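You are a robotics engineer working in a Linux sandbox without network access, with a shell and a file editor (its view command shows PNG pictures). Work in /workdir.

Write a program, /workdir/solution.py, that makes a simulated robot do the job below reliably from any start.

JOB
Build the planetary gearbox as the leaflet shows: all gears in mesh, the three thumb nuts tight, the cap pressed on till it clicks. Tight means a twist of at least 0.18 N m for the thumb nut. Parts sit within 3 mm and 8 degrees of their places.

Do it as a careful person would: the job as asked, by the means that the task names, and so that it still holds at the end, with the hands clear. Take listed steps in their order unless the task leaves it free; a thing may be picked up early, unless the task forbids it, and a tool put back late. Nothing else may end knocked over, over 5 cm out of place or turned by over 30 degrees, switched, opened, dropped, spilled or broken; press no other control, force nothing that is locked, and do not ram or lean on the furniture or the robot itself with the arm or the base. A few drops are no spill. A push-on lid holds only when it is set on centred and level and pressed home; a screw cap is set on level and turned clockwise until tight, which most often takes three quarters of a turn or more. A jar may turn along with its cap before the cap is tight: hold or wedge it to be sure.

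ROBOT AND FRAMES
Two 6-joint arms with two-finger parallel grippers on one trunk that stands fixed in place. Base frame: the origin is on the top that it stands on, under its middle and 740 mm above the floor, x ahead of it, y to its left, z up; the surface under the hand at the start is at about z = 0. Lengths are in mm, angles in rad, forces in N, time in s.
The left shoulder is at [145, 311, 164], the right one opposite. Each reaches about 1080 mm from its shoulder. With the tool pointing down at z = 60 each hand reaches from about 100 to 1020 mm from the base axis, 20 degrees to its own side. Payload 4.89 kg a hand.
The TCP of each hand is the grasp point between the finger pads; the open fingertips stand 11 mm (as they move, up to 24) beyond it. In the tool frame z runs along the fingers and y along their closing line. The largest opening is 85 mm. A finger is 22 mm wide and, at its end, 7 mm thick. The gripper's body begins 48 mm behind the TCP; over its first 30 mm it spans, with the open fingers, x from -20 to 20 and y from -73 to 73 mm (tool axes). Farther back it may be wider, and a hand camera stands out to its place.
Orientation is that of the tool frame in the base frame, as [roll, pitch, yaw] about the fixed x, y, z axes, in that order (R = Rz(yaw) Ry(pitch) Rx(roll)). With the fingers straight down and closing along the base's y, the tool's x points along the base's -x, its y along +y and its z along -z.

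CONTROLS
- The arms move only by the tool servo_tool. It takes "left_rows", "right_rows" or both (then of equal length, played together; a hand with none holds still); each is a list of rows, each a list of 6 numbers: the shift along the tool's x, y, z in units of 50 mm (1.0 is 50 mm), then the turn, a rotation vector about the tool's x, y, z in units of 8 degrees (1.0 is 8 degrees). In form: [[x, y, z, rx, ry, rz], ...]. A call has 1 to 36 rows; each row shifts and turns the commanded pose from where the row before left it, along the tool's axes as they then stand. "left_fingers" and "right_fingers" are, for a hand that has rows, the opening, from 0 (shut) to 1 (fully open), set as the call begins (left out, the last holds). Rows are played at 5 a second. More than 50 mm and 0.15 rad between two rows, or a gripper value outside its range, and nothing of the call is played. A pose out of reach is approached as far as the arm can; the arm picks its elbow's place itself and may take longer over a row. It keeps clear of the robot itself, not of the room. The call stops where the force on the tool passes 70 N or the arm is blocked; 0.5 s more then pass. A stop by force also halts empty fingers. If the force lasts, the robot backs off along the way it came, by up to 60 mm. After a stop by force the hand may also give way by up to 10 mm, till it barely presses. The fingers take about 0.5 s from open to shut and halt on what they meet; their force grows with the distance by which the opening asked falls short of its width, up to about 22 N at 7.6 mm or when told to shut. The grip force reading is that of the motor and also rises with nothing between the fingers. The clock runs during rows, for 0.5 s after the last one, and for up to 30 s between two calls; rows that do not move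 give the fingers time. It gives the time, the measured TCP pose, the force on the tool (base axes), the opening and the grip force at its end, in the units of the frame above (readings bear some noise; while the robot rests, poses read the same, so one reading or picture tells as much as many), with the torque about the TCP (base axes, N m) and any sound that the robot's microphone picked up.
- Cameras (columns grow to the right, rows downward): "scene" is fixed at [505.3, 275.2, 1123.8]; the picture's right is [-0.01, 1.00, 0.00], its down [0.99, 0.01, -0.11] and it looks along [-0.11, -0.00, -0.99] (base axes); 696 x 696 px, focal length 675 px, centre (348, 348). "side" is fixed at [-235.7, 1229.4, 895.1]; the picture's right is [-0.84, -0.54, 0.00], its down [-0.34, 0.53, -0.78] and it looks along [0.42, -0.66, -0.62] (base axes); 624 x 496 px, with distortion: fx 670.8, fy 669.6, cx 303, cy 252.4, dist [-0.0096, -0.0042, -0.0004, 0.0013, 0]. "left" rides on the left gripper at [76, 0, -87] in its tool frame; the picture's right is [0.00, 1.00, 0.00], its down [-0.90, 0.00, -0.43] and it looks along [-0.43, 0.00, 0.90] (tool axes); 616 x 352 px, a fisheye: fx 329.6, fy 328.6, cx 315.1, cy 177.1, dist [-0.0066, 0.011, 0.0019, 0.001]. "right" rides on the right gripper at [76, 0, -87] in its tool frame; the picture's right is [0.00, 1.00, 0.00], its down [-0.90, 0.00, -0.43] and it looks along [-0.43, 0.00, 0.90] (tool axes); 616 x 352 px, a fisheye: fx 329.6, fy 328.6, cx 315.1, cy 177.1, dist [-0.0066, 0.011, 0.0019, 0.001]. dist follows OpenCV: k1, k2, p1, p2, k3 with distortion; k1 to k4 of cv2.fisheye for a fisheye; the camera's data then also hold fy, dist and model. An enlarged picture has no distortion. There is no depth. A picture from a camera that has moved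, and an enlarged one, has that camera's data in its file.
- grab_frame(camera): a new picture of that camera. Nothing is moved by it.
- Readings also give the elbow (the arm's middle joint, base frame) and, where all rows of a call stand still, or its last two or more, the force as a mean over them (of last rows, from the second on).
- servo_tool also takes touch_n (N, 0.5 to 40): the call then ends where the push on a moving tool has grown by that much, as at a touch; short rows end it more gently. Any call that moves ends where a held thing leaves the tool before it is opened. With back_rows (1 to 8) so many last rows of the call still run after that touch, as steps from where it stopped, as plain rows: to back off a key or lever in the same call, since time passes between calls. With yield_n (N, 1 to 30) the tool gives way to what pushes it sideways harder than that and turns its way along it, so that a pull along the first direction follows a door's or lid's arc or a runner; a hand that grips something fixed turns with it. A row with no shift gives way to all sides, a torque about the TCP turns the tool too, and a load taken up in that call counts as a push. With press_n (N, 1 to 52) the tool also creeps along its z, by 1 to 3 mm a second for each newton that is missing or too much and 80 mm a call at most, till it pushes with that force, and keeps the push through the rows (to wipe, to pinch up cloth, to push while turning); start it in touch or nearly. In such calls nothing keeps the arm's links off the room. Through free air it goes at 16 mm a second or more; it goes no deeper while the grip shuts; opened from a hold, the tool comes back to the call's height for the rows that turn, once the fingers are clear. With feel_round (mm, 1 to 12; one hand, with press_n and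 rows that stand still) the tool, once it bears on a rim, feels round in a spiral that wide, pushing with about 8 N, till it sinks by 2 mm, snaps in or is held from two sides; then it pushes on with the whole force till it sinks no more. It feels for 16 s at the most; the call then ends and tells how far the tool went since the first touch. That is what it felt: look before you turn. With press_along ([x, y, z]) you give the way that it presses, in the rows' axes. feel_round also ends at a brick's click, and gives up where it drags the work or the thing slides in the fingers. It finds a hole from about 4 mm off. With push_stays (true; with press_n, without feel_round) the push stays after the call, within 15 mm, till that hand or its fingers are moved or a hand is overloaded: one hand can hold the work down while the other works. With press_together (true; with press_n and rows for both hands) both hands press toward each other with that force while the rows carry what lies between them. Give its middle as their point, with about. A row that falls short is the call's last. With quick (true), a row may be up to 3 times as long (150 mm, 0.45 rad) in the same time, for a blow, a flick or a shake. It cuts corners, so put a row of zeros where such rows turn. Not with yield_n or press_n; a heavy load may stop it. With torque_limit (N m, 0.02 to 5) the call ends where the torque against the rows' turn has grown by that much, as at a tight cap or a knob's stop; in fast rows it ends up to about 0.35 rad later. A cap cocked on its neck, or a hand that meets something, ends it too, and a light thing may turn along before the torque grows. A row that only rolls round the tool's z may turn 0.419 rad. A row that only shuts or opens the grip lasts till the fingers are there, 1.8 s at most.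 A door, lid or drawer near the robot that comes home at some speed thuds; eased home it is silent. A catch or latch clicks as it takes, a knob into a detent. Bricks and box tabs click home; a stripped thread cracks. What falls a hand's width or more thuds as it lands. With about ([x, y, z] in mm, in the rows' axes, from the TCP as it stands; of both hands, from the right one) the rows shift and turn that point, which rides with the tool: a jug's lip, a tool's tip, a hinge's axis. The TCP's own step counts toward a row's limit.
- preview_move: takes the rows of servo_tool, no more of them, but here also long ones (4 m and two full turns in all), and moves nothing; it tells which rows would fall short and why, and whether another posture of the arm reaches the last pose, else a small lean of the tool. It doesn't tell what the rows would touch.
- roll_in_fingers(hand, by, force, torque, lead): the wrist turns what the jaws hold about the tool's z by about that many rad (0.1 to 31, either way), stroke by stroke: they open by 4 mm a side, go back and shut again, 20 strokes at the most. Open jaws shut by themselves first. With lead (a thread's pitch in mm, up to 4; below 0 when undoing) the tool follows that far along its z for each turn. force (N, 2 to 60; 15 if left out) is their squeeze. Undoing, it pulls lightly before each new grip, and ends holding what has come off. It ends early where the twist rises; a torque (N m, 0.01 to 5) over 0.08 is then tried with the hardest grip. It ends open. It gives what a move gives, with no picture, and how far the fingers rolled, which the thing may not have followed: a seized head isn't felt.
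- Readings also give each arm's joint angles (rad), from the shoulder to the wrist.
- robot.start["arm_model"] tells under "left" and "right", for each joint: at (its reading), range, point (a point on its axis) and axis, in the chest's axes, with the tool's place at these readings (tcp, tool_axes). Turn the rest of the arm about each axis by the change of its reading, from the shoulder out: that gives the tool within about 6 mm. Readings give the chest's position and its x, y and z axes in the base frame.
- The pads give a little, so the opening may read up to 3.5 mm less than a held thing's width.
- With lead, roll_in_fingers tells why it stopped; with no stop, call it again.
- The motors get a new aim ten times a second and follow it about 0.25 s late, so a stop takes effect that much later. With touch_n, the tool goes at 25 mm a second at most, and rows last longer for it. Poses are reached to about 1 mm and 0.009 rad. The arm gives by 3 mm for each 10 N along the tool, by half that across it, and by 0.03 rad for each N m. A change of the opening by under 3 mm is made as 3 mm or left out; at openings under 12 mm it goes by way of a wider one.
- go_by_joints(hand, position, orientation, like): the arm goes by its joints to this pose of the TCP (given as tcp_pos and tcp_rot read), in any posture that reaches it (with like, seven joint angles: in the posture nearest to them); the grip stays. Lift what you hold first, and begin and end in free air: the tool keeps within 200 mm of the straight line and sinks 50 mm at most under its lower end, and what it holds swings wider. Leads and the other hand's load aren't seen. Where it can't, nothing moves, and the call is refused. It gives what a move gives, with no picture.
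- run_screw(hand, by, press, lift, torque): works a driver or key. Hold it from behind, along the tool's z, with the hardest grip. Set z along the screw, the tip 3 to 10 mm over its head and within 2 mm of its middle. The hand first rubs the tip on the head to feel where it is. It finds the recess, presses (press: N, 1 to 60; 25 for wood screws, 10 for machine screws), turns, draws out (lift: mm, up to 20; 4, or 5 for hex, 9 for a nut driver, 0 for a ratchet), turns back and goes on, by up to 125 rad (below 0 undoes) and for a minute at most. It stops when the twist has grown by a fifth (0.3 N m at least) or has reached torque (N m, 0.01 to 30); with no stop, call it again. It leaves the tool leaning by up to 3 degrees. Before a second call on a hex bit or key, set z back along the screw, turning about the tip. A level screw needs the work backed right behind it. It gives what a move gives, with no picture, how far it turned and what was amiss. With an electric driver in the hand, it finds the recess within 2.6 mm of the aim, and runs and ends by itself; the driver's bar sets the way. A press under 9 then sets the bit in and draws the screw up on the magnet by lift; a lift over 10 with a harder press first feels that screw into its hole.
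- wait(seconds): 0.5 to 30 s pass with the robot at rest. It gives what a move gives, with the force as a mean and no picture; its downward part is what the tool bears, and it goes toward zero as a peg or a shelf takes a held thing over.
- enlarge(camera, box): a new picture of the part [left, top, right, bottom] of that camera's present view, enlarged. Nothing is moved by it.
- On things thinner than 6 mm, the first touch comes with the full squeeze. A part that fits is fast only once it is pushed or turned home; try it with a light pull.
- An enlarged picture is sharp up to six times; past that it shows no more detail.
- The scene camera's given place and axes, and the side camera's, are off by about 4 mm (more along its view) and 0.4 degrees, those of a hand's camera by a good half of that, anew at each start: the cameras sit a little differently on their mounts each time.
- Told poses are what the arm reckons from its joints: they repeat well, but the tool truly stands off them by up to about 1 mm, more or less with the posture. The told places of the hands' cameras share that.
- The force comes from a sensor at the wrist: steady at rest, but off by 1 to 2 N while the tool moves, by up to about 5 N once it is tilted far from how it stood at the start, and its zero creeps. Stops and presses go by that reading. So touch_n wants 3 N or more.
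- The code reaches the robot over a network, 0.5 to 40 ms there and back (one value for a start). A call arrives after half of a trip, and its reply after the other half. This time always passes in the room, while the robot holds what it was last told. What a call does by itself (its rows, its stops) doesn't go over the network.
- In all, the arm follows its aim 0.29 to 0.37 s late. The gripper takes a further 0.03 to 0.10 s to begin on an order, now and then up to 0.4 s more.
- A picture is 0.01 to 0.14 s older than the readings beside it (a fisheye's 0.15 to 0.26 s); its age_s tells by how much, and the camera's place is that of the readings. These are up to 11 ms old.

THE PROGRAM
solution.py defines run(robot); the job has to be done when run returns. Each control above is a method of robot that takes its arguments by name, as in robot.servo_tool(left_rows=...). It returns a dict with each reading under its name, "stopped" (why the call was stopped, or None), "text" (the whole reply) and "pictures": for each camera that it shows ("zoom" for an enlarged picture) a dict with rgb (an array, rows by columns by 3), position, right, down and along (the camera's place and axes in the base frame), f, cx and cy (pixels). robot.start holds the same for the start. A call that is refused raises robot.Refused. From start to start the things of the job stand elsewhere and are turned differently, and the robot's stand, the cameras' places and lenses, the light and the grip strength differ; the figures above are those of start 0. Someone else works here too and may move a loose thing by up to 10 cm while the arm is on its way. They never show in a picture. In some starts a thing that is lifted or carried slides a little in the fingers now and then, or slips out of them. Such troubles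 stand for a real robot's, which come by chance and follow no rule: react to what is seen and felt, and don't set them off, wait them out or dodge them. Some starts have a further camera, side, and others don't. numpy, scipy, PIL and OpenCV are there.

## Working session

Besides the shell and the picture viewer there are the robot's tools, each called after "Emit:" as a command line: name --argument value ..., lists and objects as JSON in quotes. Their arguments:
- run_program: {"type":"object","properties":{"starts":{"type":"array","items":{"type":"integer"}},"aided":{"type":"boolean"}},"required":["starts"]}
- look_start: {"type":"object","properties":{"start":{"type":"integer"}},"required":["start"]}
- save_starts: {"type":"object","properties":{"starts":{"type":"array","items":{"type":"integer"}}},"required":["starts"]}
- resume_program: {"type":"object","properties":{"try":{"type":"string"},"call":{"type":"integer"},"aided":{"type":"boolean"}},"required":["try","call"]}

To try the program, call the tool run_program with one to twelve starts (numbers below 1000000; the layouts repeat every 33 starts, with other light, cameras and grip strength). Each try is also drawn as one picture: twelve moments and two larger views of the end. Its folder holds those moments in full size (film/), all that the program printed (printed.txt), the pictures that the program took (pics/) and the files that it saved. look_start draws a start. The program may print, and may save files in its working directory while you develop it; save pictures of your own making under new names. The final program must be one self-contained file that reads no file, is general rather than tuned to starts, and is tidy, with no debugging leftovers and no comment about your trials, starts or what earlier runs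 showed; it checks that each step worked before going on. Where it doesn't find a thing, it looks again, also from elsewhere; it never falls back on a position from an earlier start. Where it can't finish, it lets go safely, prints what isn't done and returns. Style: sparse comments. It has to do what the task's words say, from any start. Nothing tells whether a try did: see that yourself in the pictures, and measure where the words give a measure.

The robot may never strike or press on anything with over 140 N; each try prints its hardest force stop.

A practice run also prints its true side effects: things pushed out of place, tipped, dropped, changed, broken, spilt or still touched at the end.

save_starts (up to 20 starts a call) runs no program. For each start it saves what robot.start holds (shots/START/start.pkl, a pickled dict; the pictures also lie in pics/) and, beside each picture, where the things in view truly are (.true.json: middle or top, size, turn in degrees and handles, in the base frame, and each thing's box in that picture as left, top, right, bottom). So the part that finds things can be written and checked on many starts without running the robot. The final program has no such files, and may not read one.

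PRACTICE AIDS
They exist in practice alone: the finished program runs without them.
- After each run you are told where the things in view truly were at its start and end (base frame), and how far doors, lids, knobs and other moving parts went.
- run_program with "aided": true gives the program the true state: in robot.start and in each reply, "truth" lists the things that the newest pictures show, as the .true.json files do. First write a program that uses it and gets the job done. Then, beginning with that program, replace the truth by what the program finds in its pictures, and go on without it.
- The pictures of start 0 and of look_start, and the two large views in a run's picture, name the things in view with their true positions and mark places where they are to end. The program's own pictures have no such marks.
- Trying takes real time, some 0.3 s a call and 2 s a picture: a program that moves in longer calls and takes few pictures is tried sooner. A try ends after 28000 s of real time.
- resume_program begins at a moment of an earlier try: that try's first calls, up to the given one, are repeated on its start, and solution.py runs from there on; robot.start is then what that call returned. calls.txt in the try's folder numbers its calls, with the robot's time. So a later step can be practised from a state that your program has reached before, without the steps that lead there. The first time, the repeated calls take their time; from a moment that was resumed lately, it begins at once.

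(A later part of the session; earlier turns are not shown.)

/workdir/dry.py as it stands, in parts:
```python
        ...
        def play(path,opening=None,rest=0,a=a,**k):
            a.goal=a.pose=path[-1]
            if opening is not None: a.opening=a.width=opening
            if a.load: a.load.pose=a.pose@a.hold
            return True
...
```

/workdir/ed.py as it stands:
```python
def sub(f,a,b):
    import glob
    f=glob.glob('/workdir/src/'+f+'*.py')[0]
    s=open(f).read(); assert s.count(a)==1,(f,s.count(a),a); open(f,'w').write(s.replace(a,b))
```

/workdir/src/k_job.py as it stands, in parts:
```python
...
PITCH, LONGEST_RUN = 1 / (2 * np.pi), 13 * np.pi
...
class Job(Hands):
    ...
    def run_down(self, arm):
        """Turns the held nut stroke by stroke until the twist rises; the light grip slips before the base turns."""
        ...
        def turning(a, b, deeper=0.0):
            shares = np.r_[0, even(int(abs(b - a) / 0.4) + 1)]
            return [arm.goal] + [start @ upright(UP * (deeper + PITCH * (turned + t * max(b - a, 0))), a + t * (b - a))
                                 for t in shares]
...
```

```bash
cd /workdir && cat src/e_reach.py src/f_arm.py src/z_dev.py; cat off.py dry.py
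```

```text
# ---------------------------------------------------------------- where the arms can go

def tip_length(opening):
    return float(np.interp(opening, [0, 20, 40, 55, 70, 85], [23.7, 23.9, 22.4, 20.1, 16.4, 10.9]))


def hand_boxes(opening):
    """The gripper and its camera as boxes (low corner, high corner) in the tool frame; fingers first."""
    a, t = opening / 2, tip_length(opening)
    finger = [((-11, a, t - 38), (11, a + 7, t)), ((-7.5, a, t - 44), (7.5, a + 14, t - 6.5)),
              ((-13.5, a, t - 60), (13.5, a + 35, t - 44)), ((-19, 0.8 * a, t - 75), (19, 0.7 * a + 47, t - 58))]
    mirrored = [((x0, -y1, z0), (x1, -y0, z1)) for (x0, y0, z0), (x1, y1, z1) in finger]
    knuckle = 64 + 0.22 * a
    return np.array([*finger, *mirrored, ((-20, -knuckle, -90), (20, knuckle, t - 73)),
                     ((-55, -25, -125), (0, 25, -83)), ((0, -25, -125), (98, 25, -83))], float)


def corners_of(boxes):
    return np.array([corner for box in boxes for corner in itertools.product(*box.T)])


def box_gap(poses, boxes, balls):
    """For each tool pose, the least distance of the boxes from the balls (x, y, z, radius)."""
    if not balls.size:
        return np.full(len(poses), 1e3)
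    local = ((balls[..., :3] - poses[:, None, :3, 3]) @ poses[:, :3, :3]).astype('f4')
    least = np.inf
    for low, high in boxes.astype('f4'):
        x, y, z = np.moveaxis(np.maximum(low - local, local - high), -1, 0)
        outside = np.sqrt(x.clip(0) ** 2 + y.clip(0) ** 2 + z.clip(0) ** 2)
        least = np.minimum(least, outside + np.maximum(np.maximum(x, y), z).clip(None, 0))
    return (least - balls[..., 3]).min(1)


def ball_gap(a, b):
    if not b.size:
        return np.full(len(a), 1e3)
    p, q = a[..., :3], b[..., :3]
    square = (p * p).sum(-1)[..., None] + (q * q).sum(-1)[..., None, :] - 2 * p @ np.swapaxes(q, -1, -2)
    return (np.sqrt(square.clip(0)) - a[..., 3:] - b[..., None, :, 3]).min((1, 2))


def capsule(a, b, radius, count):
    a, b = np.broadcast_arrays(np.asarray(a, float), b)
    centres = np.linspace(a, b, count, axis=-2)
    return np.concatenate([centres, np.full((*centres.shape[:-1], 1), radius)], -1)


MAST = np.vstack([capsule((0, 0, 0), (0, 0, 25), 56, 2), capsule((0, 0, 94), (-80, 0, 94), 28, 4),
                  capsule((-30, 0, 100), (-115, 0, 840), 25, 24), capsule((-120, -40, 850), (-120, 40, 850), 70, 2)])


class Posture:
    """The arm's links, as balls, for a batch of tool poses."""

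    def __init__(self, foot, poses):
        side = -np.sign(foot[1])
        tool_x, tool_z, tcp = poses[:, :3, 0], poses[:, :3, 2], poses[:, :3, 3]
        wrist = tcp - 242 * tool_z
        offset = (wrist - foot).T
        self.heading = heading(offset) - side * np.arcsin(134 / np.hypot(*offset[:2]).clip(134))
        ahead, left = polar(1, self.heading), polar(1, self.heading + np.pi / 2)
        axis = unit(np.cross(tool_z, left))
        inward, hip, knee = side * left, foot + 164 * UP, wrist - 100 * axis
        out, rise = ((knee - hip) * ahead).sum(1), knee[:, 2] - hip[2]
        span = np.hypot(out, rise)
        lean = np.arctan2(out, rise) - np.arccos(((425 ** 2 - 392 ** 2 + span ** 2) / (850 * span)).clip(-1, 1))
        elbow = hip + 425 * (ahead * np.sin(lean)[:, None] + UP * np.cos(lean)[:, None])
        self.roll = np.arctan2((np.cross(axis, tool_x) * tool_z).sum(1), -(axis * tool_x).sum(1))
        self.joint_room = np.minimum.reduce([812 - span, span - 122, (172 * DEG - abs(self.roll)) * 200,
                                             (0.97 - abs((tool_z * left).sum(1))) * 300, np.hypot(*offset[:2]) - 190,
                                             (130 * DEG - abs(self.heading)) * 200])
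        self.upper = np.concatenate([
            capsule(foot + 0 * ahead, foot + 30 * UP, 82, 2), capsule(foot + 70 * UP + 0 * ahead, hip + 18 * UP, 73, 4),
            capsule(hip + 50 * inward, hip + 148 * inward, 72, 4),
            capsule(hip + 138 * inward, elbow + 138 * inward, 57, 11)], 1)
        self.middle = np.concatenate([
            capsule(elbow + 7 * inward, elbow + 158 * inward, 68, 5),
            capsule(elbow + 7 * inward, knee - 127 * inward, 42, 10)], 1)
        self.lower = np.concatenate([
            capsule(knee - 148 * inward, knee, 44, 6), capsule(knee - 20 * axis, wrist, 44, 5),
            capsule(wrist - 20 * tool_z, tcp - 115 * tool_z, 41, 6)], 1)
        self.balls = np.concatenate([self.upper, self.middle, self.lower], 1)
        self.hand = capsule(tcp - 20 * tool_z, tcp - 90 * tool_z + 25 * tool_x, 80, 2)
        self.poses = poses

    def own_gap(self, boxes):
        return np.minimum(ball_gap(self.lower, self.upper) - 20, box_gap(self.poses, boxes, self.upper) - 7)

    def gap(self, boxes, balls):
        return np.minimum(ball_gap(self.balls[:, 6:], balls), box_gap(self.poses, boxes, balls))


# ---------------------------------------------------------------- one arm

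class Trouble(Exception):
    """A step did not work as planned."""


class NoWay(Trouble):
    """A move was given up before it began."""


class BadHold(Trouble):
    """The load has to be put down and taken anew."""


class Hopeless(Exception):
    """The job cannot be finished."""


GIVE = 0.3  # mm per newton along the tool, half of that across it


def eased(count):
    t = np.arange(1, count + 1) / count
    return t - 0.6 * np.sin(2 * np.pi * t) / (2 * np.pi)


def straight(a, b, step=28.0, pace=eased):
    shift, spin = b[:3, 3] - a[:3, 3], rotvec(b[:3, :3] @ a[:3, :3].T)
    count = int(max(np.linalg.norm(shift) / step, np.linalg.norm(spin) / 0.09)) + 1
    return [frame(a[:3, 3] + t * shift, turn(t * spin) @ a[:3, :3]) for t in pace(count)]


def even(count):
    return np.arange(1, count + 1) / count


def lean_of(T):
    """The shortest turn that takes a downward tool to the slant of T."""
    axis = np.cross(-UP, T[:3, 2])
    return unit(axis) * np.arctan2(np.linalg.norm(axis), -T[2, 2])


class Arm:
    def __init__(self, robot, name):
        self.robot, self.name, self.sounds = robot, name, ''
        self.foot = np.array(robot.start['arm_model'][name]['point'][0]) * [1, 1, 0]
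        self.side = np.sign(self.foot[1])
        self.read(robot.start)
        self.goal, self.agreed, self.opening = self.pose, 3, 85.0
        self.lens = robot.start['pictures'][name]
        self.camera_place = apply(inverse(self.pose), self.lens['position'])
        self.camera_axes = View(self.lens).axes @ self.pose[:3, :3]
        self.mount, self.calibrated, self.wood = np.zeros(6), False, None
        self.load, self.hold, self.gripped, self.unloaded = None, np.eye(4), 0.0, 0.0

    def read(self, reply):
        def get(key):
            return reply[f'{self.name}_{key}']
        self.pose = frame(get('tcp_pos'), Rotation.from_euler('xyz', get('tcp_rot')).as_matrix())
        self.width, self.force, self.torque = get('width'), np.array(get('force')), np.array(get('ft_torque'))
        self.text = reply['text']
        self.sounds += ''.join(line for line in self.text.splitlines() if line.startswith('heard'))
        self.stopped = reply['stopped'] or ('out of reach' if 'as far as the arm can' in self.text else None)

    def posture(self, poses=None):
        return Posture(self.foot, np.reshape(self.pose if poses is None else poses, (-1, 4, 4)))

    def lost_load(self):
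        return self.load is not None and self.width < 2

    def boxes(self):
        """The room that the hand and its load take, in the tool frame."""
        boxes = hand_boxes(max(self.opening, self.width))
        if self.load:
            cloud = apply(self.hold, self.load.shape.cloud)
            boxes = np.vstack([boxes, [[cloud.min(0), cloud.max(0)]]])
        return boxes

    def rows(self, path):
        steps = [inverse(a) @ b for a, b in itertools.pairwise([self.goal, *path])]
        return {f'{self.name}_rows': [np.r_[s[:3, 3] / 50, rotvec(s) / (8 * DEG)].tolist() for s in steps]}

    def can_follow(self, path):
        reply = self.robot.preview_move(**self.rows(path[::-1][::len(path) // 36 + 1][::-1]))
        return 'fall short' not in reply['text']

    def play(self, path, opening=None, rest=0, **options):
        """Follows the poses; tells whether it got to the end."""
        path = [*path, *[path[-1]] * rest]
        if opening is not None:
            self.opening = opening
            options[f'{self.name}_fingers'] = opening / 85
        for first in range(0, len(path), 36):
            part = path[first:first + 36]
            self.read(self.robot.servo_tool(**self.rows(part), **options))
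            log('  play', self.name, len(part), options, self.pose[:3, 3], 'err', self.pose[:3, 3] - part[-1][:3, 3], 'F', self.force, 'w', self.width, self.stopped or '', extra(self.text))  # dev
            if self.stopped:
                self.goal = self.pose if 'now the measured' in self.text else self.nearest_on([self.goal, *part])
                break
            self.goal = part[-1]
        self.follow_reading()
        return not self.stopped

    def nearest_on(self, path):
        poses = [T for a, b in itertools.pairwise(path) for T in straight(a, b, 0.25, even)]
        return min(poses, key=lambda T: np.linalg.norm((T - self.pose) * [40, 40, 40, 1]))

    def follow_reading(self):
        """Rows count from the commanded pose, which is not told: estimate it from the readings."""
        shift, spin = self.pose[:3, 3] - self.goal[:3, 3], rotvec(self.pose[:3, :3] @ self.goal[:3, :3].T)
        if np.linalg.norm(self.force) < 4:
            astray = np.linalg.norm(shift) > 3 or np.linalg.norm(spin) > 1.5 * DEG
            self.agreed = 1 if astray else min(self.agreed + 1, 8)
            self.goal = frame(self.goal[:3, 3] + shift / self.agreed, turn(spin / self.agreed) @ self.goal[:3, :3])
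        if self.load:
            self.load.pose = self.pose @ self.hold

    def move(self, target, step=28.0, **options):
        return self.play(straight(self.goal, target, step, even if step < 10 else eased), **options)

    def press(self, path, force):
        """Follows the poses while the tool creeps along its axis so as to push with this force."""
        done = self.play(path, press_n=force)
        ahead, off = self.pose[:3, 2], (self.pose - self.goal)[:3, 3] - GIVE * self.force
        self.goal, self.agreed = shifted(self.goal, ahead * (ahead @ off)), 1
        return done

    def sweep(self, a, b):
        """A straight move on which the last joint turns evenly, and so never crosses its end."""
        leans = lean_of(a), lean_of(b)
        yaws = np.array([yaw_of(turn(-lean) @ T[:3, :3]) for lean, T in zip(leans, (a, b))])
        rolls = wrap(yaws - np.pi - self.posture([a, b]).heading)
        count = int(np.linalg.norm(b[:3, 3] - a[:3, 3]) / 30) + 1
        while True:
            t = np.r_[0, eased(count)]
            places = a[:3, 3] + np.outer(t, b[:3, 3] - a[:3, 3])
            slants = [frame(p, turn(leans[0] + k * (leans[1] - leans[0]))) for p, k in zip(places, t)]
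            yaws = np.pi + self.posture(slants @ downward()).heading + rolls[0] + t * (rolls[1] - rolls[0])
            path = np.array([T @ downward(yaw=yaw) for T, yaw in zip(slants, yaws)])
            fastest = np.linalg.norm(np.diff(path[:, :3, :3], axis=0), axis=(1, 2)).max() / np.sqrt(2)
            if fastest < 0.145 or count > 150:
                return list(path[1:])
            count = int(count * fastest / 0.14) + 1

    def look(self, point, radius):
        """An enlarged picture of what lies within radius of the point."""
        ray = self.camera_axes @ (apply(inverse(self.pose), point) - self.camera_place)
        off_axis = np.arctan2(np.hypot(*ray[:2]), ray[2])
        half = self.lens['f'] * np.arctan(radius / np.linalg.norm(ray))
        middle = [self.lens['cx'], self.lens['cy']] + self.lens['f'] * off_axis * unit(ray[:2])
        return self.picture(middle, half, 5.5 * ray[2])

    def look_round(self):
        return self.picture([self.lens['cx'], self.lens['cy'] - 110], 270)

    def picture(self, middle, half, longest_focus=np.inf):
        picture = enlarged(self.robot, self.name, middle, half)
        if picture['f'] > longest_focus:
            k = longest_focus / picture['f']
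            picture = {**picture, **{key: k * picture[key] for key in ('f', 'cx', 'cy')},
                       'rgb': cv2.resize(picture['rgb'], None, fx=k, fy=k, interpolation=cv2.INTER_AREA)}
        tool = frame(self.pose[:3, 3], turn(rotvec(View(picture).axes.T @ self.camera_axes)))
        view = View(picture, *self.camera_at(tool, self.mount))
        view.screens.append(functools.partial(boxes_hide, hand_boxes(self.width)[:-1], inverse(tool)))
        self.wood = view.wood_hue() if self.wood is None else self.wood
        view.tool, view.wood = tool, self.wood
        return view

    def camera_at(self, tool, mount):
        return apply(tool, self.camera_place + mount[:3]), self.camera_axes @ turn(mount[3:] * DEG) @ tool[:3, :3].T


def enlarged(robot, camera, middle, half):
    rows, columns = robot.start['pictures'][camera]['rgb'].shape[:2]
    half = np.clip(half + max(6 - middle[1], middle[1] + 6 - rows, 0) * 1.3, 10, columns / 2 - 1)
    u, v = np.clip(middle, [half + 1, 6], [columns - half - 1, rows - 6])
    tall = min(0.8 * half, v - 1, rows - v - 1)
    box = [float(side) for side in (u - half, v - tall, u + half, v + tall)]
    return robot.enlarge(camera=camera, box=box)['pictures']['zoom']


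def boxes_hide(boxes, to_tool, P, eye):
    P, eye = apply(to_tool, P), apply(to_tool, eye)
    ray = (P - eye)[:, None]
    with np.errstate(divide='ignore', invalid='ignore'):
        a, b = (boxes[:, 0] - 0.8 - eye) / ray, (boxes[:, 1] + 0.8 - eye) / ray
    enter, leave = np.minimum(a, b).max(2), np.maximum(a, b).min(2)
    return ((enter < leave) & (enter > 0) & (enter < 1)).any(1)


import sys, time, pickle, os
np.set_printoptions(precision=2, suppress=True, linewidth=220)
_LOG = []
def log(*a):
    if not _LOG: _LOG.extend([sys.stdout if os.environ.get('OFFLINE') else open('log.txt', 'w'), time.time()])
    print('%5.0f' % (time.time() - _LOG[1]), *[round(float(x), 2) if isinstance(x, (float, np.floating)) else x for x in a], file=_LOG[0], flush=True)
def extra(text):
    return ' | '.join(l for l in text.split('\n') if not l.startswith(('left_', 'right_', 'chest', 'head pan', 'left joints', 'right joints', 'clock')))[:420]
_KEEP = [0]
def keep(name, view, **k):
    if os.environ.get('OFFLINE'): return
    _KEEP[0] += 1
    with open('views.pkl', 'ab') as f:
        pickle.dump(dict(k, n=_KEEP[0], name=name, jpg=cv2.imencode('.png', view.rgb)[1].tobytes(), eye=view.eye, axes=view.axes, f=view.f, middle=view.middle, tool=view.tool, wood=view.wood), f)
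    return _KEEP[0]
RESUME = None
class Counted:
    def __init__(self, robot):
        self.robot, self.n, self.Refused, self.start, self.now = robot, 0, robot.Refused, robot.start, robot.start
        if RESUME:
            import base64, zlib
            self.saved = pickle.loads(zlib.decompress(base64.b85decode(RESUME))); self.start = self.saved['start']; self.n = self.saved['n']
    def __getattr__(self, k):
        def call(**a):
            self.n += 1
            return getattr(self.robot, k)(**a)
        return call
def checkpoint(job, done):
    log('=== STEP', done, STEPS[done].name, 'call', job.robot.n)
    if os.environ.get('OFFLINE'): return
    start = dict(job.robot.start); start['pictures'] = {k: dict(p, rgb=0 * p['rgb'] + 100) for k, p in start['pictures'].items()}
    d = dict(done=done, n=job.robot.n, start=start, things=[(t.name, t.pose, t.seat) for t in job.things], parts=[job.things.index(p) for p in job.gearbox.parts], filled=job.clutter.filled, refused=job.refused,
             arms=[{k: v for k, v in vars(a).items() if k not in ('robot', 'lens', 'load')} for a in job.arms], wood=[c.wood for c in job.cameras])
    import zlib
    with open('states.pkl', 'ab') as f: pickle.dump((done, d['n'], zlib.compress(pickle.dumps(d))), f)
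def restore(job):
    if not RESUME: return 0
    d = job.robot.saved
    for name, pose, seat in d['things']:
        job.things.append(Thing(name, pose)); job.things[-1].seat = seat
    job.gearbox = Gearbox(job); job.gearbox.parts = [job.things[i] for i in d['parts']]
    job.clutter.filled, job.refused, job.surveyed = d['filled'], d['refused'], True
    for a, v in zip(job.arms, d['arms']): vars(a).update(v); a.read(job.robot.now)
    for c, w in zip(job.cameras, d['wood']): c.wood = w
    job.survey = job.prepare = lambda: None
    return d['done']
_SAB = {}
def sabotage(job, arm, step):
    if not SABOTAGE: return
    k = [i for i, s in enumerate(STEPS) if s is step][0]
    if not _SAB:
        _SAB['rng'] = np.random.default_rng(int(abs(job.robot.start['left_tcp_pos'][0]) * 10) + SABOTAGE)
        _SAB['first'] = _SAB['rng'].choice([0, 1, 2, 3, 5, 6, 8, 10, 11, 13, 15, 17, 17, 18, 18])
    rng = _SAB['rng']
    if k in _SAB or k < _SAB['first'] or (k > _SAB['first'] and rng.random() < 0.7): _SAB[k] = 0; return
    _SAB[k] = 1
    p = job.gearbox.pose[:3, 3] + polar(85 * np.sqrt(rng.random()), rng.random() * 6.28) - arm.load.middle
    p = p * [1, 1, 0] * (rng.random() > 0.2)
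    log('SABOTAGE', p)
    arm.move(shifted(arm.goal, p), 15, rest=1)
    arm.play([arm.goal], arm.gripped + 8, rest=3)
    arm.move(shifted(arm.goal, 25 * UP))
    arm.play([arm.goal], 0, rest=3)
    raise Trouble('dropped on purpose')
SABOTAGE = 0
def nut_state(job, arm):
    view = arm.look(np.r_[arm.pose[:2, 3], 108], 26)
    T, score = match(SHAPES['nut'], view, [upright((*arm.pose[:2, 3], z)) for z in (99, 102, 105)], 5)
    keep('nut', view, kind='nut', pose=T)
    return 'nutyaw', (-yaw_of(T) / DEG) % 45, 'z', T[2, 3] - job.gearbox.pose[2, 3], 'score', score, 'hand', -yaw_of(arm.pose) / DEG
import os,glob,json
os.environ['OFFLINE']='1'
exec(''.join(open(f).read() for f in sorted(glob.glob('/workdir/src/*.py'))))
from PIL import Image, ImageDraw
def records(run):
    out=[]
    with open(glob.glob(f'/workdir/runs/{run}/views.pkl')[0],'rb') as f:
        while True:
            try: out.append(pickle.load(f))
            except Exception: return out
def mkview(d):
    v=View(dict(rgb=cv2.imdecode(np.frombuffer(d['jpg'],'u1'),1),f=d['f'],cx=d['middle'][0],cy=d['middle'][1]),d['eye'],d['axes']); v.tool=d['tool']; v.d=d; v.wood=d.get('wood'); v.name=d['name']
    return v
def views(run): return [mkview(d) for d in records(run)]
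NAMES={'gearbox base':('base',(0,-5.3)),'ring gear':('ring',(0,-6.75)),'output carrier':('output carrier',(0,7.5)),'middle carrier':('middle carrier',(0,7.5)),'planet gear':('planet',(0,0)),'sun gear':('sun',(0,0)),'gearbox lid':('lid',(0,-6.75)),'ball bearing':('bearing',(0,0)),'gearbox crank':('crank',(-16,0))}
def truth(s):
    th={}
    for f in glob.glob(f'/workdir/shots/{s%33}/pics/*.true.json'):
        for t in json.load(open(f))['things']:
            k,o=NAMES[t['name']]; th[k,tuple(t['centre'])]=(k,upright((*t['centre'][:2],t['foot_top_z'][0]),t['yaw']*DEG)@frame((*o,0)))
    return list(th.values())
def show(ims,cols=4,size=None,out='view/m.png',labels=None):
    ims=[Image.fromarray(np.asarray(i)) if not isinstance(i,Image.Image) else i for i in ims]
    if size: ims=[i.resize((int(i.width*size/max(i.size)),int(i.height*size/max(i.size))),Image.LANCZOS) for i in ims]
    w=max(i.width for i in ims);h=max(i.height for i in ims); cols=min(cols,len(ims))
    W=Image.new('RGB',(w*cols,h*((len(ims)+cols-1)//cols)))
    for k,i in enumerate(ims):
        i=i.convert('RGB')
        if labels: ImageDraw.Draw(i).text((3,3),str(labels[k]),fill='magenta',font_size=15,stroke_width=1,stroke_fill='black')
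        W.paste(i,(w*(k%cols),h*(k//cols)))
    W.save('/workdir/'+out)
def overlay(v,*items):
    im=v.rgb.copy()
    for kind,T in items:
        for u in v.project(apply(T,v.edges(SHAPES[kind],T)[0])): cv2.circle(im,(int(u[0]*8-4),int(u[1]*8-4)),10,(0,255,255),-1,cv2.LINE_AA,3)
    return im
import zlib
class Fake:
    class Refused(Exception): pass
def job_at(run,k):
    global RESUME
    f=open(f'/workdir/runs/{run}/states.pkl','rb')
    while True:
        done,n,blob=pickle.load(f)
        if done==k: break
    r=Fake(); r.saved=pickle.loads(zlib.decompress(blob)); r.start=r.now=r.saved['start']
    j=Job(r); RESUME=1; restore(j); RESUME=None
    for a in j.arms: a.pose=a.goal
    return j
def cmap(j):
    j.clutter.gap(np.zeros((1,3))); s=j.clutter.field<=0
    h=(s*np.arange(1,31)).max(2); im=cv2.applyColorMap((h*11).clip(0,255).astype('u1'),cv2.COLORMAP_JET)[...,::-1].copy(); im[h==0]=30
    im=cv2.resize(im,None,fx=5,fy=5,interpolation=cv2.INTER_NEAREST)
    def px(p): return (int((p[1]+1120)/14*5+2),int((p[0]+80)/14*5+2))
    for t in j.things: cv2.circle(im,px(t.place),int(t.shape.radius/14*5),(255,255,255),1)
    for a in j.arms: cv2.circle(im,px(a.foot),27,(255,0,255),1)
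    return im[::-1,::-1].copy()
# offline planning dry run: python3 dry.py layouts...
from off import *
import off
runs={}; BEYOND=os.environ.get("BEYOND")
for r in sorted(glob.glob('runs/0[12][0-9]_*')):
    if r>'runs/016' and os.path.exists(r+'/states.pkl') and pickle.load(open(r+'/states.pkl','rb'))[0]==0: runs[int(r.split('start')[1])%33]=r[5:]
def dry(s,edit=None,steps=range(19),show_all=False):
    run=runs[s]; j=job_at(run,0); out=[]
    def log(*a):
        if show_all or a[0] in('TROUBLE','bring out') or (a[0]=='travel' and 0.25<a[6]<=0.5) or (a[0]=='park' and a[2]>0.3) or (a[0]=='fetch' and a[7]>0.6): out.append(f'{k}:'+' '.join(str(round(float(x),2) if isinstance(x,(float,np.floating)) else np.round(x) if isinstance(x,np.ndarray) else x) for x in a[:8]))
    off.log=log
    if run<'019':
        c=j.clutter=Clutter([a.foot for a in j.arms])
        for d in records(run):
            if d['name']=='calib': break
            if d['name'].startswith('wide'): c.carve(mkview(d))
        for t in j.things: c.clear(t.middle,t.size+18)
        if BEYOND:
            j.visit=lambda arm,T:print('   beyond',arm.name,T[:2,3].round(),round(yaw_of(T)/DEG),round(j.strain(arm,T,arm.boxes())[0],2),round(j.route(arm,T)[0],2)); j.look_beyond()
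    for a in j.arms:
        def play(path,opening=None,rest=0,a=a,**k):
            a.goal=a.pose=path[-1]
            if opening is not None: a.opening=a.width=opening
            if a.load: a.load.pose=a.pose@a.hold
            return True
        a.play=play; a.can_follow=lambda p:True
    def grasp(arm,thing,grip,tool):
        top = thing.cloud[:, 2].max(); tips = apply(thing.pose @ tool, UP * tip_length(grip.width))[2]
        j.approach(arm, thing.pose @ tool, max(FREE_HEIGHT, top + 30) - tips, grip.width + 13)
        arm.play([thing.pose@tool],0); arm.load,arm.hold,arm.gripped,arm.width=thing,inverse(tool),grip.width,grip.width
    j.grasp=grasp; j.check_hold=j.scan=lambda a:None
    j.gearbox.measure=lambda arm,host:host.pose
    j.lower=lambda arm,target,entry:arm.play([target])
    def inspect(arm,thing,step): thing.fast=True; thing.pose=at_height(thing.pose,j.gearbox.place_of(step)[2]); return 0
    j.inspect=inspect
    def tighten(arm):
        r=np.degrees(j.stroke_range(arm))
        if r[1]-r[0]<130: out.append(f'{k}:range {r}')
    j.run_down=tighten
    if edit: edit(j)
    t=time.time()
    try:
        for k in steps: j.attempt(j.fit_part,STEPS[k])
        j.attempt(j.retire)
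    except Exception as e: out.append(f'FAILED {k} {e!r}')
    o=[]
    for l,g in itertools.groupby(out): n=len(list(g)); o.append(l+(f' x{n}' if n>1 else ''))
    print(s,f'{time.time()-t:.0f}s',('\n  ' if show_all else ' | ').join(o[:14]+o[14:][-2:] if not show_all else o),flush=True)
    return j
if __name__=='__main__':
    for s in map(int,sys.argv[1:]): dry(s)
```

```bash
cd /workdir && cat > /tmp/e1.py <<'EOF'
from ed import sub
sub('k_', "PITCH, LONGEST_RUN = 1 / (2 * np.pi), 13 * np.pi", "PITCH, THREAD = 1 / (2 * np.pi), 6.0")
sub('k_', '''    def run_down(self, arm):
        """Turns the held nut stroke by stroke until the twist rises; the light grip slips before the base turns."""''',
'''    def run_down(self, arm, height):
        """Turns the held nut down by about that height, until it bears; the grip slips before the base turns."""''')
sub('k_', "angle, turned, seated = 0.0, 0.0, False", "angle, turned, stops = 0.0, 0.0, 0")
sub('k_', '''        while not seated and turned < LONGEST_RUN and on > back:
            seated = not arm.play(turning(angle, on, 0.6), arm.gripped - 3, torque_limit=0.075)''',
'''        while on > back and stops < 3 and PITCH * turned < height + (-1.2 if stops else 0.5):
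            stops = 0 if arm.play(turning(angle, on, 0.6), arm.gripped - 3, torque_limit=0.075) else stops + 1''')
sub('k_', "'  stroke end' if seated else", "'  stroke end' if stops else")
sub('k_', "max(back, on - 3.2) if seated else back", "max(back, on - 3.2) if stops else back")
EOF
PYTHONPATH=. python3 /tmp/e1.py; sed -i 's/def tighten(arm):/def tighten(arm,height):/' dry.py; grep -n "force\b.*70\|passed 70\|force on the tool" runs/027_start107/log.txt runs/027_start108/log.txt | cut -c1-400
```

```text
runs/027_start107/log.txt:105:  416   play right 8 {'touch_n': 5} [210.8 -39.3  70.1] err [ 0.48 -0.28  3.68] F [0.2 0.5 1.5] w 0.0 stopped in row 8 (right hand): the force on the tool changed by as much as was asked; the commanded pose now lies on the row's line, as far along as the tool got stopped in row 8 (right hand): the force on the tool changed by as much as was asked; the commanded pose n
runs/027_start107/log.txt:513: 1806   play right 9 {'touch_n': 5} [211.3 -39.5 136.1] err [ 0.08 -0.23  4.28] F [ 0.4 -0.2  1.8] w 15.6 stopped in row 9 (right hand): the force on the tool changed by as much as was asked; the commanded pose now lies on the row's line, as far along as the tool got stopped in row 9 (right hand): the force on the tool changed by as much as was asked; the commanded po
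runs/027_start107/log.txt:541: 1933   play right 7 {'touch_n': 4} [270.6 -33.7 136.5] err [0.55 0.69 6.29] F [0.  0.3 0.6] w 25.2 stopped in row 5 (right hand): the force on the tool changed by as much as was asked; the commanded pose now lies on the row's line, as far along as the tool got stopped in row 5 (right hand): the force on the tool changed by as much as was asked; the commanded pose now
runs/027_start107/log.txt:572: 2234   play right 8 {'touch_n': 5} [271.2 -33.8 140.2] err [0.14 0.17 4.41] F [0.4 0.6 1. ] w 17.6 stopped in row 8 (right hand): the force on the tool changed by as much as was asked; the commanded pose now lies on the row's line, as far along as the tool got stopped in row 8 (right hand): the force on the tool changed by as much as was asked; the commanded pose now
runs/027_start107/log.txt:630: 2466   play right 7 {'touch_n': 4} [178.2  11.2 136. ] err [0.34 1.17 5.95] F [0.1 0.6 0.6] w 25.6 stopped in row 4 (right hand): the force on the tool changed by as much as was asked; the commanded pose now lies on the row's line, as far along as the tool got stopped in row 4 (right hand): the force on the tool changed by as much as was asked; the commanded pose now
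runs/027_start107/log.txt:661: 2673   play right 9 {'touch_n': 5} [178.9  10.1 140.3] err [0.8  0.08 4.3 ] F [ 0.3 -0.3  0.9] w 17.6 stopped in row 9 (right hand): the force on the tool changed by as much as was asked; the commanded pose now lies on the row's line, as far along as the tool got stopped in row 9 (right hand): the force on the tool changed by as much as was asked; the commanded pose 
runs/027_start107/log.txt:663: 2695   play right 6 {'press_n': 48} [179.2  10.2 140.2] err [0.95 0.17 8.59] F [-0.7 -0.8  2.7] w 16.8 stopped in row 6 (right hand): the force on the tool passed its limit at 70 N (the readings are from after the stop); the commanded pose is now the measured one stops so far: 1, the hardest at 70 N | stopped in row 6 (right hand): the force on the tool passed its li
runs/027_start107/log.txt:716: 2883   play right 7 {'touch_n': 4} [184.7 -93.6 137.1] err [-0.21 -0.35  6.53] F [ 0.6 -0.2  1.7] w 25.2 stopped in row 3 (right hand): the force on the tool changed by as much as was asked; the commanded pose now lies on the row's line, as far along as the tool got stops so far: 1, the hardest at 70 N | stopped in row 3 (right hand): the force on the tool changed by
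runs/027_start107/log.txt:747: 3282   play right 9 {'touch_n': 5} [185.  -92.8 140.2] err [0.41 0.61 4.69] F [-0.6 -0.1  2.1] w 17.6 stopped in row 9 (right hand): the force on the tool changed by as much as was asked; the commanded pose now lies on the row's line, as far along as the tool got stops so far: 1, the hardest at 70 N | stopped in row 9 (right hand): the force on the tool changed by as
runs/027_start107/log.txt:790: 3465   play left 9 {'touch_n': 4} [305.4 179.   37.9] err [0.97 0.61 1.35] F [0.8 0.  2.1] w 13.6 stopped in row 9 (left hand): the force on the tool changed by as much as was asked; the commanded pose now lies on the row's line, as far along as the tool got stops so far: 1, the hardest at 70 N | stopped in row 9 (left hand): the force on the tool changed by as much 
runs/027_start107/log.txt:848: 3647   play left 9 {'touch_n': 5} [212.5 -39.2 162.3] err [ 0.3  -0.51  5.43] F [ 0.  -0.2  2.2] w 0.0 stopped in row 8 (left hand): the force on the tool changed by as much as was asked; the commanded pose now lies on the row's line, as far along as the tool got stops so far: 1, the hardest at 70 N | stopped in row 8 (left hand): the force on the tool changed by as 
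runs/027_start108/log.txt:116:  446   play left 9 {'touch_n': 5} [306.6 198.6  70.9] err [ 0.43 -0.38  4.41] F [0.8 0.4 1. ] w 0.0 stopped in row 9 (left hand): the force on the tool changed by as much as was asked; the commanded pose now lies on the row's line, as far along as the tool got stopped in row 9 (left hand): the force on the tool changed by as much as was asked; the commanded pose now 
runs/027_start108/log.txt:247:  817   play left 11 {'touch_n': 9} [319.3 173.2  97.3] err [0.37 0.23 9.23] F [0.4 0.4 0. ] w 15.8 stopped in row 10 (left hand): the force on the tool changed by as much as was asked; the commanded pose now lies on the row's line, as far along as the tool got stopped in row 10 (left hand): the force on the tool changed by as much as was asked; the commanded pose now
runs/027_start108/log.txt:309: 1009   play left 9 {'touch_n': 4} [ 531.7 -180.5   40.5] err [1.68 0.16 6.95] F [ 1.6  1.  -0.5] w 12.2 stopped in row 8 (left hand): the force on the tool changed by as much as was asked; the commanded pose now lies on the row's line, as far along as the tool got stopped in row 8 (left hand): the force on the tool changed by as much as was asked; the commanded pose 
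runs/027_start108/log.txt:503: 1681   play left 8 {'touch_n': 5} [305.2 199.6 136.8] err [-0.58  0.59  4.54] F [0.5 0.4 0.8] w 14.4 stopped in row 7 (left hand): the force on the tool changed by as much as was asked; the commanded pose now lies on the row's line, as far along as the tool got stopped in row 7 (left hand): the force on the tool changed by as much as was asked; the commanded pose now
runs/027_start108/log.txt:531: 1779   play left 7 {'touch_n': 4} [366.3 195.4 137.3] err [ 0.57 -0.46  5.81] F [ 0.1 -0.2  0.8] w 25.6 stopped in row 4 (left hand): the force on the tool changed by as much as was asked; the commanded pose now lies on the row's line, as far along as the tool got stopped in row 4 (left hand): the force on the tool changed by as much as was asked; the commanded pose 
runs/027_start108/log.txt:565: 2113   play left 9 {'touch_n': 5} [366.6 194.8 140.7] err [ 0.58 -0.47  4.11] F [0.  0.6 0.9] w 16.6 stopped in row 9 (left hand): the force on the tool changed by as much as was asked; the commanded pose now lies on the row's line, as far along as the tool got stopped in row 9 (left hand): the force on the tool changed by as much as was asked; the commanded pose now
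runs/027_start108/log.txt:624: 2354   play left 9 {'touch_n': 5} [367.4 195.3 140.6] err [ 0.7  -0.57  4.5 ] F [ 0.3 -0.2  0.9] w 17.6 stopped in row 9 (left hand): the force on the tool changed by as much as was asked; the commanded pose now lies on the row's line, as far along as the tool got stopped in row 9 (left hand): the force on the tool changed by as much as was asked; the commanded pose 
runs/027_start108/log.txt:665: 2501   play left 7 {'touch_n': 4} [279.7 254.1 136.8] err [-0.57  0.79  6.48] F [1.3 0.4 0.7] w 25.6 stopped in row 3 (left hand): the force on the tool changed by as much as was asked; the commanded pose now lies on the row's line, as far along as the tool got stopped in row 3 (left hand): the force on the tool changed by as much as was asked; the commanded pose now
runs/027_start108/log.txt:715: 2766   play left 9 {'touch_n': 5} [280.8 255.  140.9] err [ 0.76 -0.11  5.  ] F [0.6 0.2 0.6] w 17.6 stopped in row 8 (left hand): the force on the tool changed by as much as was asked; the commanded pose now lies on the row's line, as far along as the tool got stopped in row 8 (left hand): the force on the tool changed by as much as was asked; the commanded pose now
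runs/027_start108/log.txt:729: 2821   play left 2 {'press_n': 48} [279.9 253.1 140.7] err [ 2.07 -2.09 14.8 ] F [ 0.8 -1.8  2.6] w 17.3 stopped in row 2 (left hand): the force on the tool passed its limit at 70 N (the readings are from after the stop); the commanded pose is now the measured one stops so far: 1, the hardest at 70 N | stopped in row 2 (left hand): the force on the tool passed its li
runs/027_start108/log.txt:766: 2929   play left 7 {'touch_n': 4} [272.6 151.6 137.1] err [-0.2  -0.4   6.08] F [ 0.2 -0.3  0.9] w 25.6 stopped in row 5 (left hand): the force on the tool changed by as much as was asked; the commanded pose now lies on the row's line, as far along as the tool got stops so far: 1, the hardest at 70 N | stopped in row 5 (left hand): the force on the tool changed by as
runs/027_start108/log.txt:800: 3247   play left 9 {'touch_n': 5} [272.1 151.2 140.9] err [ 0.04 -0.81  5.12] F [0.6 0.  0.8] w 16.6 stopped in row 8 (left hand): the force on the tool changed by as much as was asked; the commanded pose now lies on the row's line, as far along as the tool got stops so far: 1, the hardest at 70 N | stopped in row 8 (left hand): the force on the tool changed by as mu
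runs/027_start108/log.txt:875: 3495   play left 9 {'touch_n': 5} [307.5 201.  162.2] err [ 1.09 -0.04  5.8 ] F [1.  0.  1.4] w 0.0 stopped in row 9 (left hand): the force on the tool changed by as much as was asked; the commanded pose now lies on the row's line, as far along as the tool got stops so far: 1, the hardest at 70 N | stopped in row 9 (left hand): the force on the tool changed by as muc
```

```bash
cd /workdir && cat build.py s.py v.py probe_r.py; ls runs | tail -15; cat runs/027_start107/printed.txt
```

```text
import glob,sys,re
final='final' in sys.argv
s=''.join(open(f).read() for f in sorted(glob.glob('/workdir/src/*.py')) if not (final and 'z_dev' in f))
if final: s=''.join(l for l in s.splitlines(True) if not l.rstrip().endswith('# dev'))
for a in sys.argv[1:]:
    if a.endswith('.py'): s+='\n\n'+open(a).read()
for a in sys.argv[1:]:
    if '@' in a:
        import pickle,base64
        r,k=a.split('@'); f=open(f'/workdir/runs/{r}/states.pkl','rb')
        while True:
            done,n,blob=pickle.load(f)
            if done==int(k): break
        s+='\nRESUME = %r\n'%base64.b85encode(blob); print('resume at call',n)
if 'sab' in ' '.join(sys.argv): s=s.replace('SABOTAGE = 0','SABOTAGE = '+[a for a in sys.argv if a.startswith('sab')][0][3:])
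compile(s,'solution.py','exec')
open('/workdir/solution.py','w').write(s); print(len(s.splitlines()),'lines')
import sys,glob,re
for f in sorted(glob.glob(f'/workdir/runs/{sys.argv[1]}*/log.txt')):
    L=open(f).read().splitlines(); step=''
    print('##',f.split('/')[-2],L[-1][:6],'s')
    for l in L:
        m=re.search(r'=== STEP (\d+ .*) call',l)
        if m: step=m[1]
        if re.search(sys.argv[2] if len(sys.argv)>2 else r'TROUBLE|bring out|lower [01]\.|gone|heard: (?!snap)',l): print('  ',step,'|',re.sub(r'\s+',' ',l.replace('np.float64',''))[:int(sys.argv[3]) if len(sys.argv)>3 else 150])
from off import *
# v.py COLS SIZE run n n n [run n ...] ; n with + gets overlay
ims=[];lab=[];R={}
for a in sys.argv[3:]:
    if 'start' in a: R={d['n']:d for d in records(a)}; run=a; continue
    d=R[int(a.rstrip('+'))]; v=mkview(d)
    ims.append(overlay(v,*([(d['kind'],d['pose'])] if 'kind' in d else [])) if a.endswith('+') else v.rgb); lab.append(f"{run[9:]} {d['n']} {d['name']} {d.get('kind','')}")
show(ims,int(sys.argv[1]),int(sys.argv[2]),labels=lab)
def run(robot):
    job = Job(robot); job.attempt(job.survey)
    L, R = job.arms
    rng = np.random.default_rng(0); data = []
    def park(other, r, bearing):
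        place = other.foot + polar(r, other.side * bearing * DEG, 390)
        return downward(place, other.posture(downward(place)).heading[0] + np.pi + 0.3)
    for arm, parkat, n in ((L, (470, 100), 260), (L, (470, 60), 120), (R, (600, 18), 220)):
        other = job.other(arm)
        job.travel(other, park(other, *parkat))
        job.travel(arm, downward((200, -200, 250), 75 * DEG), opening=31)
        k = 0
        while k < n:
            if k % 2: p = np.array([93.16, -313.18, 0])
            else: p = R.foot + polar(rng.uniform(95, 230), rng.uniform(-0.3, 2.0))
            tools = GRIPS['cap'][0].tools(np.radians(rng.choice([-64, -48, -32, -16, 0, 0, 16, 32, 48, 64])))
            T = upright(p) @ tools[rng.integers(len(tools))]
            s = job.strain(arm, [T, shifted(T, 150 * UP)], hand_boxes(31), 5, job.named('cap')[0])
            if s[0] > 4 or s[1] > 1.5: continue
            k += 1
            way = arm.sweep(arm.goal, shifted(T, 200 * UP)); way = way[::-1][::len(way) // 6 + 1][::-1]
            path = way + [shifted(T, z * UP) for z in np.r_[170, 140, 120, 100, 90, 80:-6:-4]]
            try: text = robot.preview_move(**arm.rows(path))['text']
            except robot.Refused as e: text = 'REFUSED ' + str(e)
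            data.append((arm.name, other.pose, np.array(path), len(way), s, text))
        pickle.dump(data, open('reach.pkl', 'wb'))
025_start49
025_start50
026_start39
027_start100
027_start101
027_start102
027_start103
027_start106
027_start107
027_start108
027_start109
027_start110
027_start111
027_start38
027_start39
```

```bash
cd /workdir && sed -n 655,700p runs/027_start107/log.txt | cut -c1-150; echo; sed -n 712,745p runs/027_start108/log.txt | cut -c1-150
```

```text
 2657   play right 4 {'right_fingers': 0.3635294117647059} [177.7  10.3 130.2] err [ 0.  -0.1  0. ] F [-0.1  0.4  0.2] w 30.4  
 2660   play right 8 {} [177.6  10.3 180.5] err [-0.1  -0.05  0.3 ] F [-0.3  0.1  0.5] w 30.4  
 2662 gearbox 212 0.87 [212.21 -39.34   0.13] -85.35 moved [ 0.13 -0.36  0.03]
 2665 inspect 213 nut 0.86 [-0.2   0.33  0.18] 0.24 level 0.86 [-0.16  0.37  0.  ]
 2666   play right 4 {'right_fingers': 0.2} [178.6   9.9 165. ] err [ 0.5  -0.12 -0.  ] F [-0.1 -0.2  0.8] w 17.2  
 2668   play right 4 {'touch_n': 6} [178.4   9.9 148.2] err [ 0.3  -0.12  0.2 ] F [0.1 0.2 0.7] w 17.2  
 2673   play right 9 {'touch_n': 5} [178.9  10.1 140.3] err [0.8  0.08 4.3 ] F [ 0.3 -0.3  0.9] w 17.6 stopped in row 9 (right hand): the force on the
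 2684   play right 6 {} [178.8  10.2 140.1] err [0.55 0.17 8.49] F [-2.3 -5.2 21.2] w 17.6  
 2695   play right 6 {'press_n': 48} [179.2  10.2 140.2] err [0.95 0.17 8.59] F [-0.7 -0.8  2.7] w 16.8 stopped in row 6 (right hand): the force on th
 2695   pushed [1.1  0.18 0.2 ] 
 2702   play right 2 {'press_n': 48} [179.3  10.  140. ] err [ 0.21 -0.08  0.61] F [-3.4 -7.1 32.2] w 17.2  stops so far: 1, the hardest at 70 N
 2702   twist [-0.29  0.28  0.07] [-3.4 -7.1 32.2] 17.2
 2708   play right 2 {'press_n': 48} [178.9   9.8 139.9] err [0.45 0.59 9.56] F [-4.9 -6.7 47.8] w 18.0  stops so far: 1, the hardest at 70 N
 2708   twist [-0.29  0.49  0.13] [-4.9 -6.7 47.8] 18.0
 2716   play right 2 {'press_n': 48} [178.8   9.9 139.8] err [ 0.89  1.36 14.26] F [-4.7 -8.  48.5] w 18.0  stops so far: 1, the hardest at 70 N
 2716   twist [-0.18  0.29  0.12] [-4.7 -8.  48.5] 18.0
 2723   play right 2 {'press_n': 48} [178.7   9.8 139.8] err [ 1.22  2.25 14.59] F [-1.8 -3.9 46.4] w 18.0  stops so far: 1, the hardest at 70 N
 2723   twist [-0.16  0.27  0.19] [-1.8 -3.9 46.4] 18.0
 2729   play right 2 {'press_n': 48} [178.5   9.4 139.7] err [ 0.94  2.16 13.87] F [-2.6 -4.1 48.7] w 18.0  stops so far: 1, the hardest at 70 N
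 2729   twist [-0.17  0.2   0.11] [-2.6 -4.1 48.7] 18.0
 2736   play right 2 {'press_n': 48} [178.4   9.3 139.7] err [ 0.74  2.1  14.67] F [-4.9 -4.1 47.6] w 17.6  stops so far: 1, the hardest at 70 N
 2736   twist [-0.18  0.3   0.17] [-4.9 -4.1 47.6] 17.6
 2743   play right 2 {'press_n': 48} [178.3   9.5 139.7] err [ 0.81  2.29 14.33] F [-2.6 -3.9 49.3] w 18.0  stops so far: 1, the hardest at 70 N
 2743   twist [-0.22  0.17  0.3 ] [-2.6 -3.9 49.3] 18.0
 2749   play right 2 {'press_n': 48} [179.4   9.5 139.7] err [ 1.67  2.38 14.85] F [-3.  -4.7 51.5] w 18.0  stops so far: 1, the hardest at 70 N
 2749   twist [-0.25  0.16  0.18] [-3.  -4.7 51.5] 18.0
 2755   play right 2 {'press_n': 48} [180.4   8.3 139.5] err [ 3.26  1.39 15.3 ] F [ 3.9 -5.  46.2] w 18.4  stops so far: 1, the hardest at 70 N
 2755   twist [-0.29  0.06  0.24] [ 3.9 -5.  46.2] 18.4
 2762   play right 2 {'press_n': 48} [181.3   7.5 139.4] err [ 4.42  0.01 13.78] F [ 6.8 -9.8 47.7] w 18.4  stops so far: 1, the hardest at 70 N
 2762   twist [-0.4   0.09  0.29] [ 6.8 -9.8 47.7] 18.4
 2769   play right 2 {'press_n': 48} [180.6   7.7 139.7] err [ 4.17 -0.21 14.63] F [  6.4 -11.9  50.4] w 18.8  stops so far: 1, the hardest at 70 N
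 2769   twist [-0.21  0.05  0.21] [  6.4 -11.9  50.4] 18.8
 2778   play right 2 {'press_n': 48} [179.6   7.9 140.1] err [ 3.18  0.02 15.57] F [  4.8 -11.5  47.7] w 18.4  stops so far: 1, the hardest at 70 N
 2778   twist [-0.26  0.12  0.39] [  4.8 -11.5  47.7] 18.4
 2781   tight [0.07 0.13 0.12 0.19 0.11 0.17 0.3  0.18 0.24 0.29 0.21 0.39] nutyaw 17.35 z 99.43 score 0.86 hand -140.6
 2792   play right 5 {} [179.2   9.1 140. ] err [ 1.1  -0.92 -5.  ] F [ 1.  -0.1  1.9] w 16.8 stopped in row 3 (right hand): the held thing left the t
 2798   play right 8 {} [178.5  10.  184.9] err [ 0.4  -0.02 -0.1 ] F [ 0.2 -0.5  0.5] w 16.8  stops so far: 1, the hardest at 70 N
 2800 gearbox 215 0.79 [211.93 -38.84   0.06] -85.73 moved [-0.29  0.5  -0.08]
 2803 inspect 216 nut 0.92 [-0.19  0.15 -0.15] 0.17 level 0.92 [-0.28  0.19  0.  ]
 2803 === STEP 16 nut call 575
 2803 fetch nut right [ 115.55 -156.17   -0.01] cost 0.08 unavoidable 0.06 [np.float64(0.25), np.float64(0.08)]
 2804 travel right [ 115.55 -156.17   98.57] yaw 82.75 extra 0.02 12
 2807   play right 14 {'right_fingers': 0.44} [ 115.2 -156.    98.3] err [-0.35  0.17 -0.27] F [0.1 0.4 0.3] w 37.6  stops so far: 1, the hardest at 7
 2813 examine 218 right [176.22 -24.81  23.35] [('output carrier', 0.17)] [173.14 -31.35   0.  ] 62.32
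 2816 examine 219 right [ 100.19 -289.39    7.5 ] [('lid', 0.13), ('holder', 0.0)] [  85.54 -275.64   -0.02] 22.17
 2818 examine 220 right [ 100.33 -288.23    8.5 ] [('nut', 0.26), ('bearing', 0.0)] [  87.88 -282.1     0.  ] 41.35

 2758 inspect 230 nut 0.94 [0.21 0.1  0.37] 0.05 level 0.94 [0.38 0.14 0.  ]
 2760   play left 4 {'left_fingers': 0.2} [280.4 255.1 164.7] err [ 0.36 -0.01 -0.2 ] F [0.7 0.2 0.6] w 17.6  
 2762   play left 4 {'touch_n': 6} [280.4 255.  147.9] err [ 0.36 -0.11  0.  ] F [ 0.2 -0.1  0.7] w 17.6  
 2766   play left 9 {'touch_n': 5} [280.8 255.  140.9] err [ 0.76 -0.11  5.  ] F [0.6 0.2 0.6] w 17.6 stopped in row 8 (left hand): the force on the t
 2776   play left 6 {} [281.  254.7 140.8] err [ 0.85 -0.39  8.45] F [-5.4  0.8 22.3] w 18.0  
 2785   play left 6 {'press_n': 48} [281.1 254.6 140.7] err [ 0.95 -0.49  8.35] F [-8.1 -1.  47.8] w 17.6  
 2785   pushed [ 1.06 -0.51  0.8 ] 
 2792   play left 2 {'press_n': 48} [280.9 254.2 140.5] err [ 1.94 -0.77 14.15] F [-6.2  0.7 47.8] w 17.6  
 2792   twist [0.32 0.24 0.05] [-6.2  0.7 47.8] 17.6
 2798   play left 2 {'press_n': 48} [280.8 254.  140.5] err [ 2.63 -1.36 14.36] F [-6.2 -2.3 48. ] w 17.6  
 2798   twist [0.08 0.24 0.16] [-6.2 -2.3 48. ] 17.6
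 2804   play left 2 {'press_n': 48} [280.6 253.9 140.5] err [ 3.15 -1.53 14.43] F [-1.1 -1.9 44.8] w 17.6  
 2804   twist [0.05 0.09 0.22] [-1.1 -1.9 44.8] 17.6
 2811   play left 2 {'press_n': 48} [280.6 253.9 140.4] err [ 2.97 -1.74 13.39] F [-1.7 -5.2 48. ] w 18.0  
 2811   twist [-0.01  0.21  0.24] [-1.7 -5.2 48. ] 18.0
 2816   play left 2 {'press_n': 48} [280.4 253.9 140.4] err [ 2.67 -1.45 14.44] F [-2.6 -4.3 48.2] w 17.6  
 2816   twist [-0.02  0.17  0.3 ] [-2.6 -4.3 48.2] 17.6
 2821   play left 2 {'press_n': 48} [279.9 253.1 140.7] err [ 2.07 -2.09 14.8 ] F [ 0.8 -1.8  2.6] w 17.3 stopped in row 2 (left hand): the force on t
 2821   twist [-0.01  0.02 -0.02] [ 0.8 -1.8  2.6] 17.3
 2826   play left 2 {'press_n': 48} [281.3 253.1 140.5] err [ 0.44 -0.78  0.58] F [-5.4 -3.8 35.3] w 18.4  stops so far: 1, the hardest at 70 N
 2826   twist [-0.15  0.42  0.2 ] [-5.4 -3.8 35.3] 18.4
 2831   play left 2 {'press_n': 48} [281.5 252.  140.1] err [ 1.64 -2.24 10.17] F [-4.4 -5.7 48.2] w 18.7  stops so far: 1, the hardest at 70 N
 2831   twist [-0.26  0.6   0.21] [-4.4 -5.7 48.2] 18.7
 2837   play left 2 {'press_n': 48} [281.1 252.3 140.1] err [ 2.19 -2.86 14.46] F [ -5.1 -10.   47.5] w 18.7  stops so far: 1, the hardest at 70 N
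 2837   twist [0.01 0.53 0.17] [ -5.1 -10.   47.5] 18.7
 2842   play left 2 {'press_n': 48} [279.7 252.4 140.4] err [ 1.55 -2.87 14.53] F [ -3.7 -10.   48. ] w 18.0  stops so far: 1, the hardest at 70 N
 2842   twist [-0.09  0.56  0.33] [ -3.7 -10.   48. ] 18.0
 2850   play left 2 {'press_n': 48} [279.8 252.7 140.7] err [ 1.23 -2.61 14.7 ] F [ -8.  -10.3  48.4] w 18.7  stops so far: 1, the hardest at 70 N
 2850   twist [-0.02  0.48  0.35] [ -8.  -10.3  48.4] 18.7
 2857   play left 2 {'press_n': 48} [278.7 252.6 140.9] err [ 0.42 -2.5  14.7 ] F [-9.5 -9.4 48.3] w 18.7  stops so far: 1, the hardest at 70 N
 2857   twist [0.06 0.38 0.26] [-9.5 -9.4 48.3] 18.7
 2860   tight [0.05 0.16 0.22 0.24 0.3  0.2  0.21 0.17 0.33 0.35 0.26] nutyaw 28.1 z 99.83 score 0.85 hand -71.96
 2869   play left 5 {} [279.1 254.  140.7] err [-0.94 -1.11 -4.2 ] F [ 0.3 -0.7  3.8] w 17.3 stopped in row 3 (left hand): the held thing left the too
 2873   play left 7 {} [280.3 255.3 184.3] err [ 0.26  0.19 -0.6 ] F [ 0.3  0.  -0.1] w 16.9  stops so far: 1, the hardest at 70 N
```

```bash
cd /workdir && python3 v.py 4 400 027_start38 226 226+ 228 228+ 230 230+ 246 246+ 266 266+ 272 272+; grep -n -E "^ *[0-9]+ (examine|locate|rummage) (226|228|230|233|237|246|266|267|272) " runs/027_start38/log.txt | cut -c1-220
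```

```text
703: 2724 examine 226 right [382.33 -83.44   8.5 ] [('nut', 0.59), ('bearing', 0.0)] [370.66 -83.9   12.19] -78.69
707: 2730 examine 228 scene [382.49 -81.24   8.5 ] [('nut', 0.46), ('bearing', 0.0)] [370.66 -82.33  12.16] -79.56
708: 2734 examine 230 side [381.88 -74.85   8.5 ] [('nut', 0.45), ('bearing', 0.0)] [368.44 -79.36  12.16] -79.3
712: 2755 rummage 233 nut 0.52 [287.55 -69.66 -24.08] 10.71
718: 2821 rummage 237 nut 0.57 [305.31 -68.42  85.58] 97.0
732: 2877 examine 246 right [383.74 -84.03   8.5 ] [('nut', 0.57), ('bearing', 0.0)] [371.26 -83.44  12.16] -79.97
761: 3055 examine 266 right [384.92 -83.17   8.5 ] [('nut', 0.54), ('bearing', 0.0)] [371.6  -83.29  12.17] -79.43
762: 3070 rummage 267 nut 0.75 [266.8   44.87  90.48] 170.7
769: 3097 examine 272 right [384.94 -83.12   8.5 ] [('nut', 0.54), ('bearing', 0.0)] [371.62 -83.35  12.16] -78.73
```

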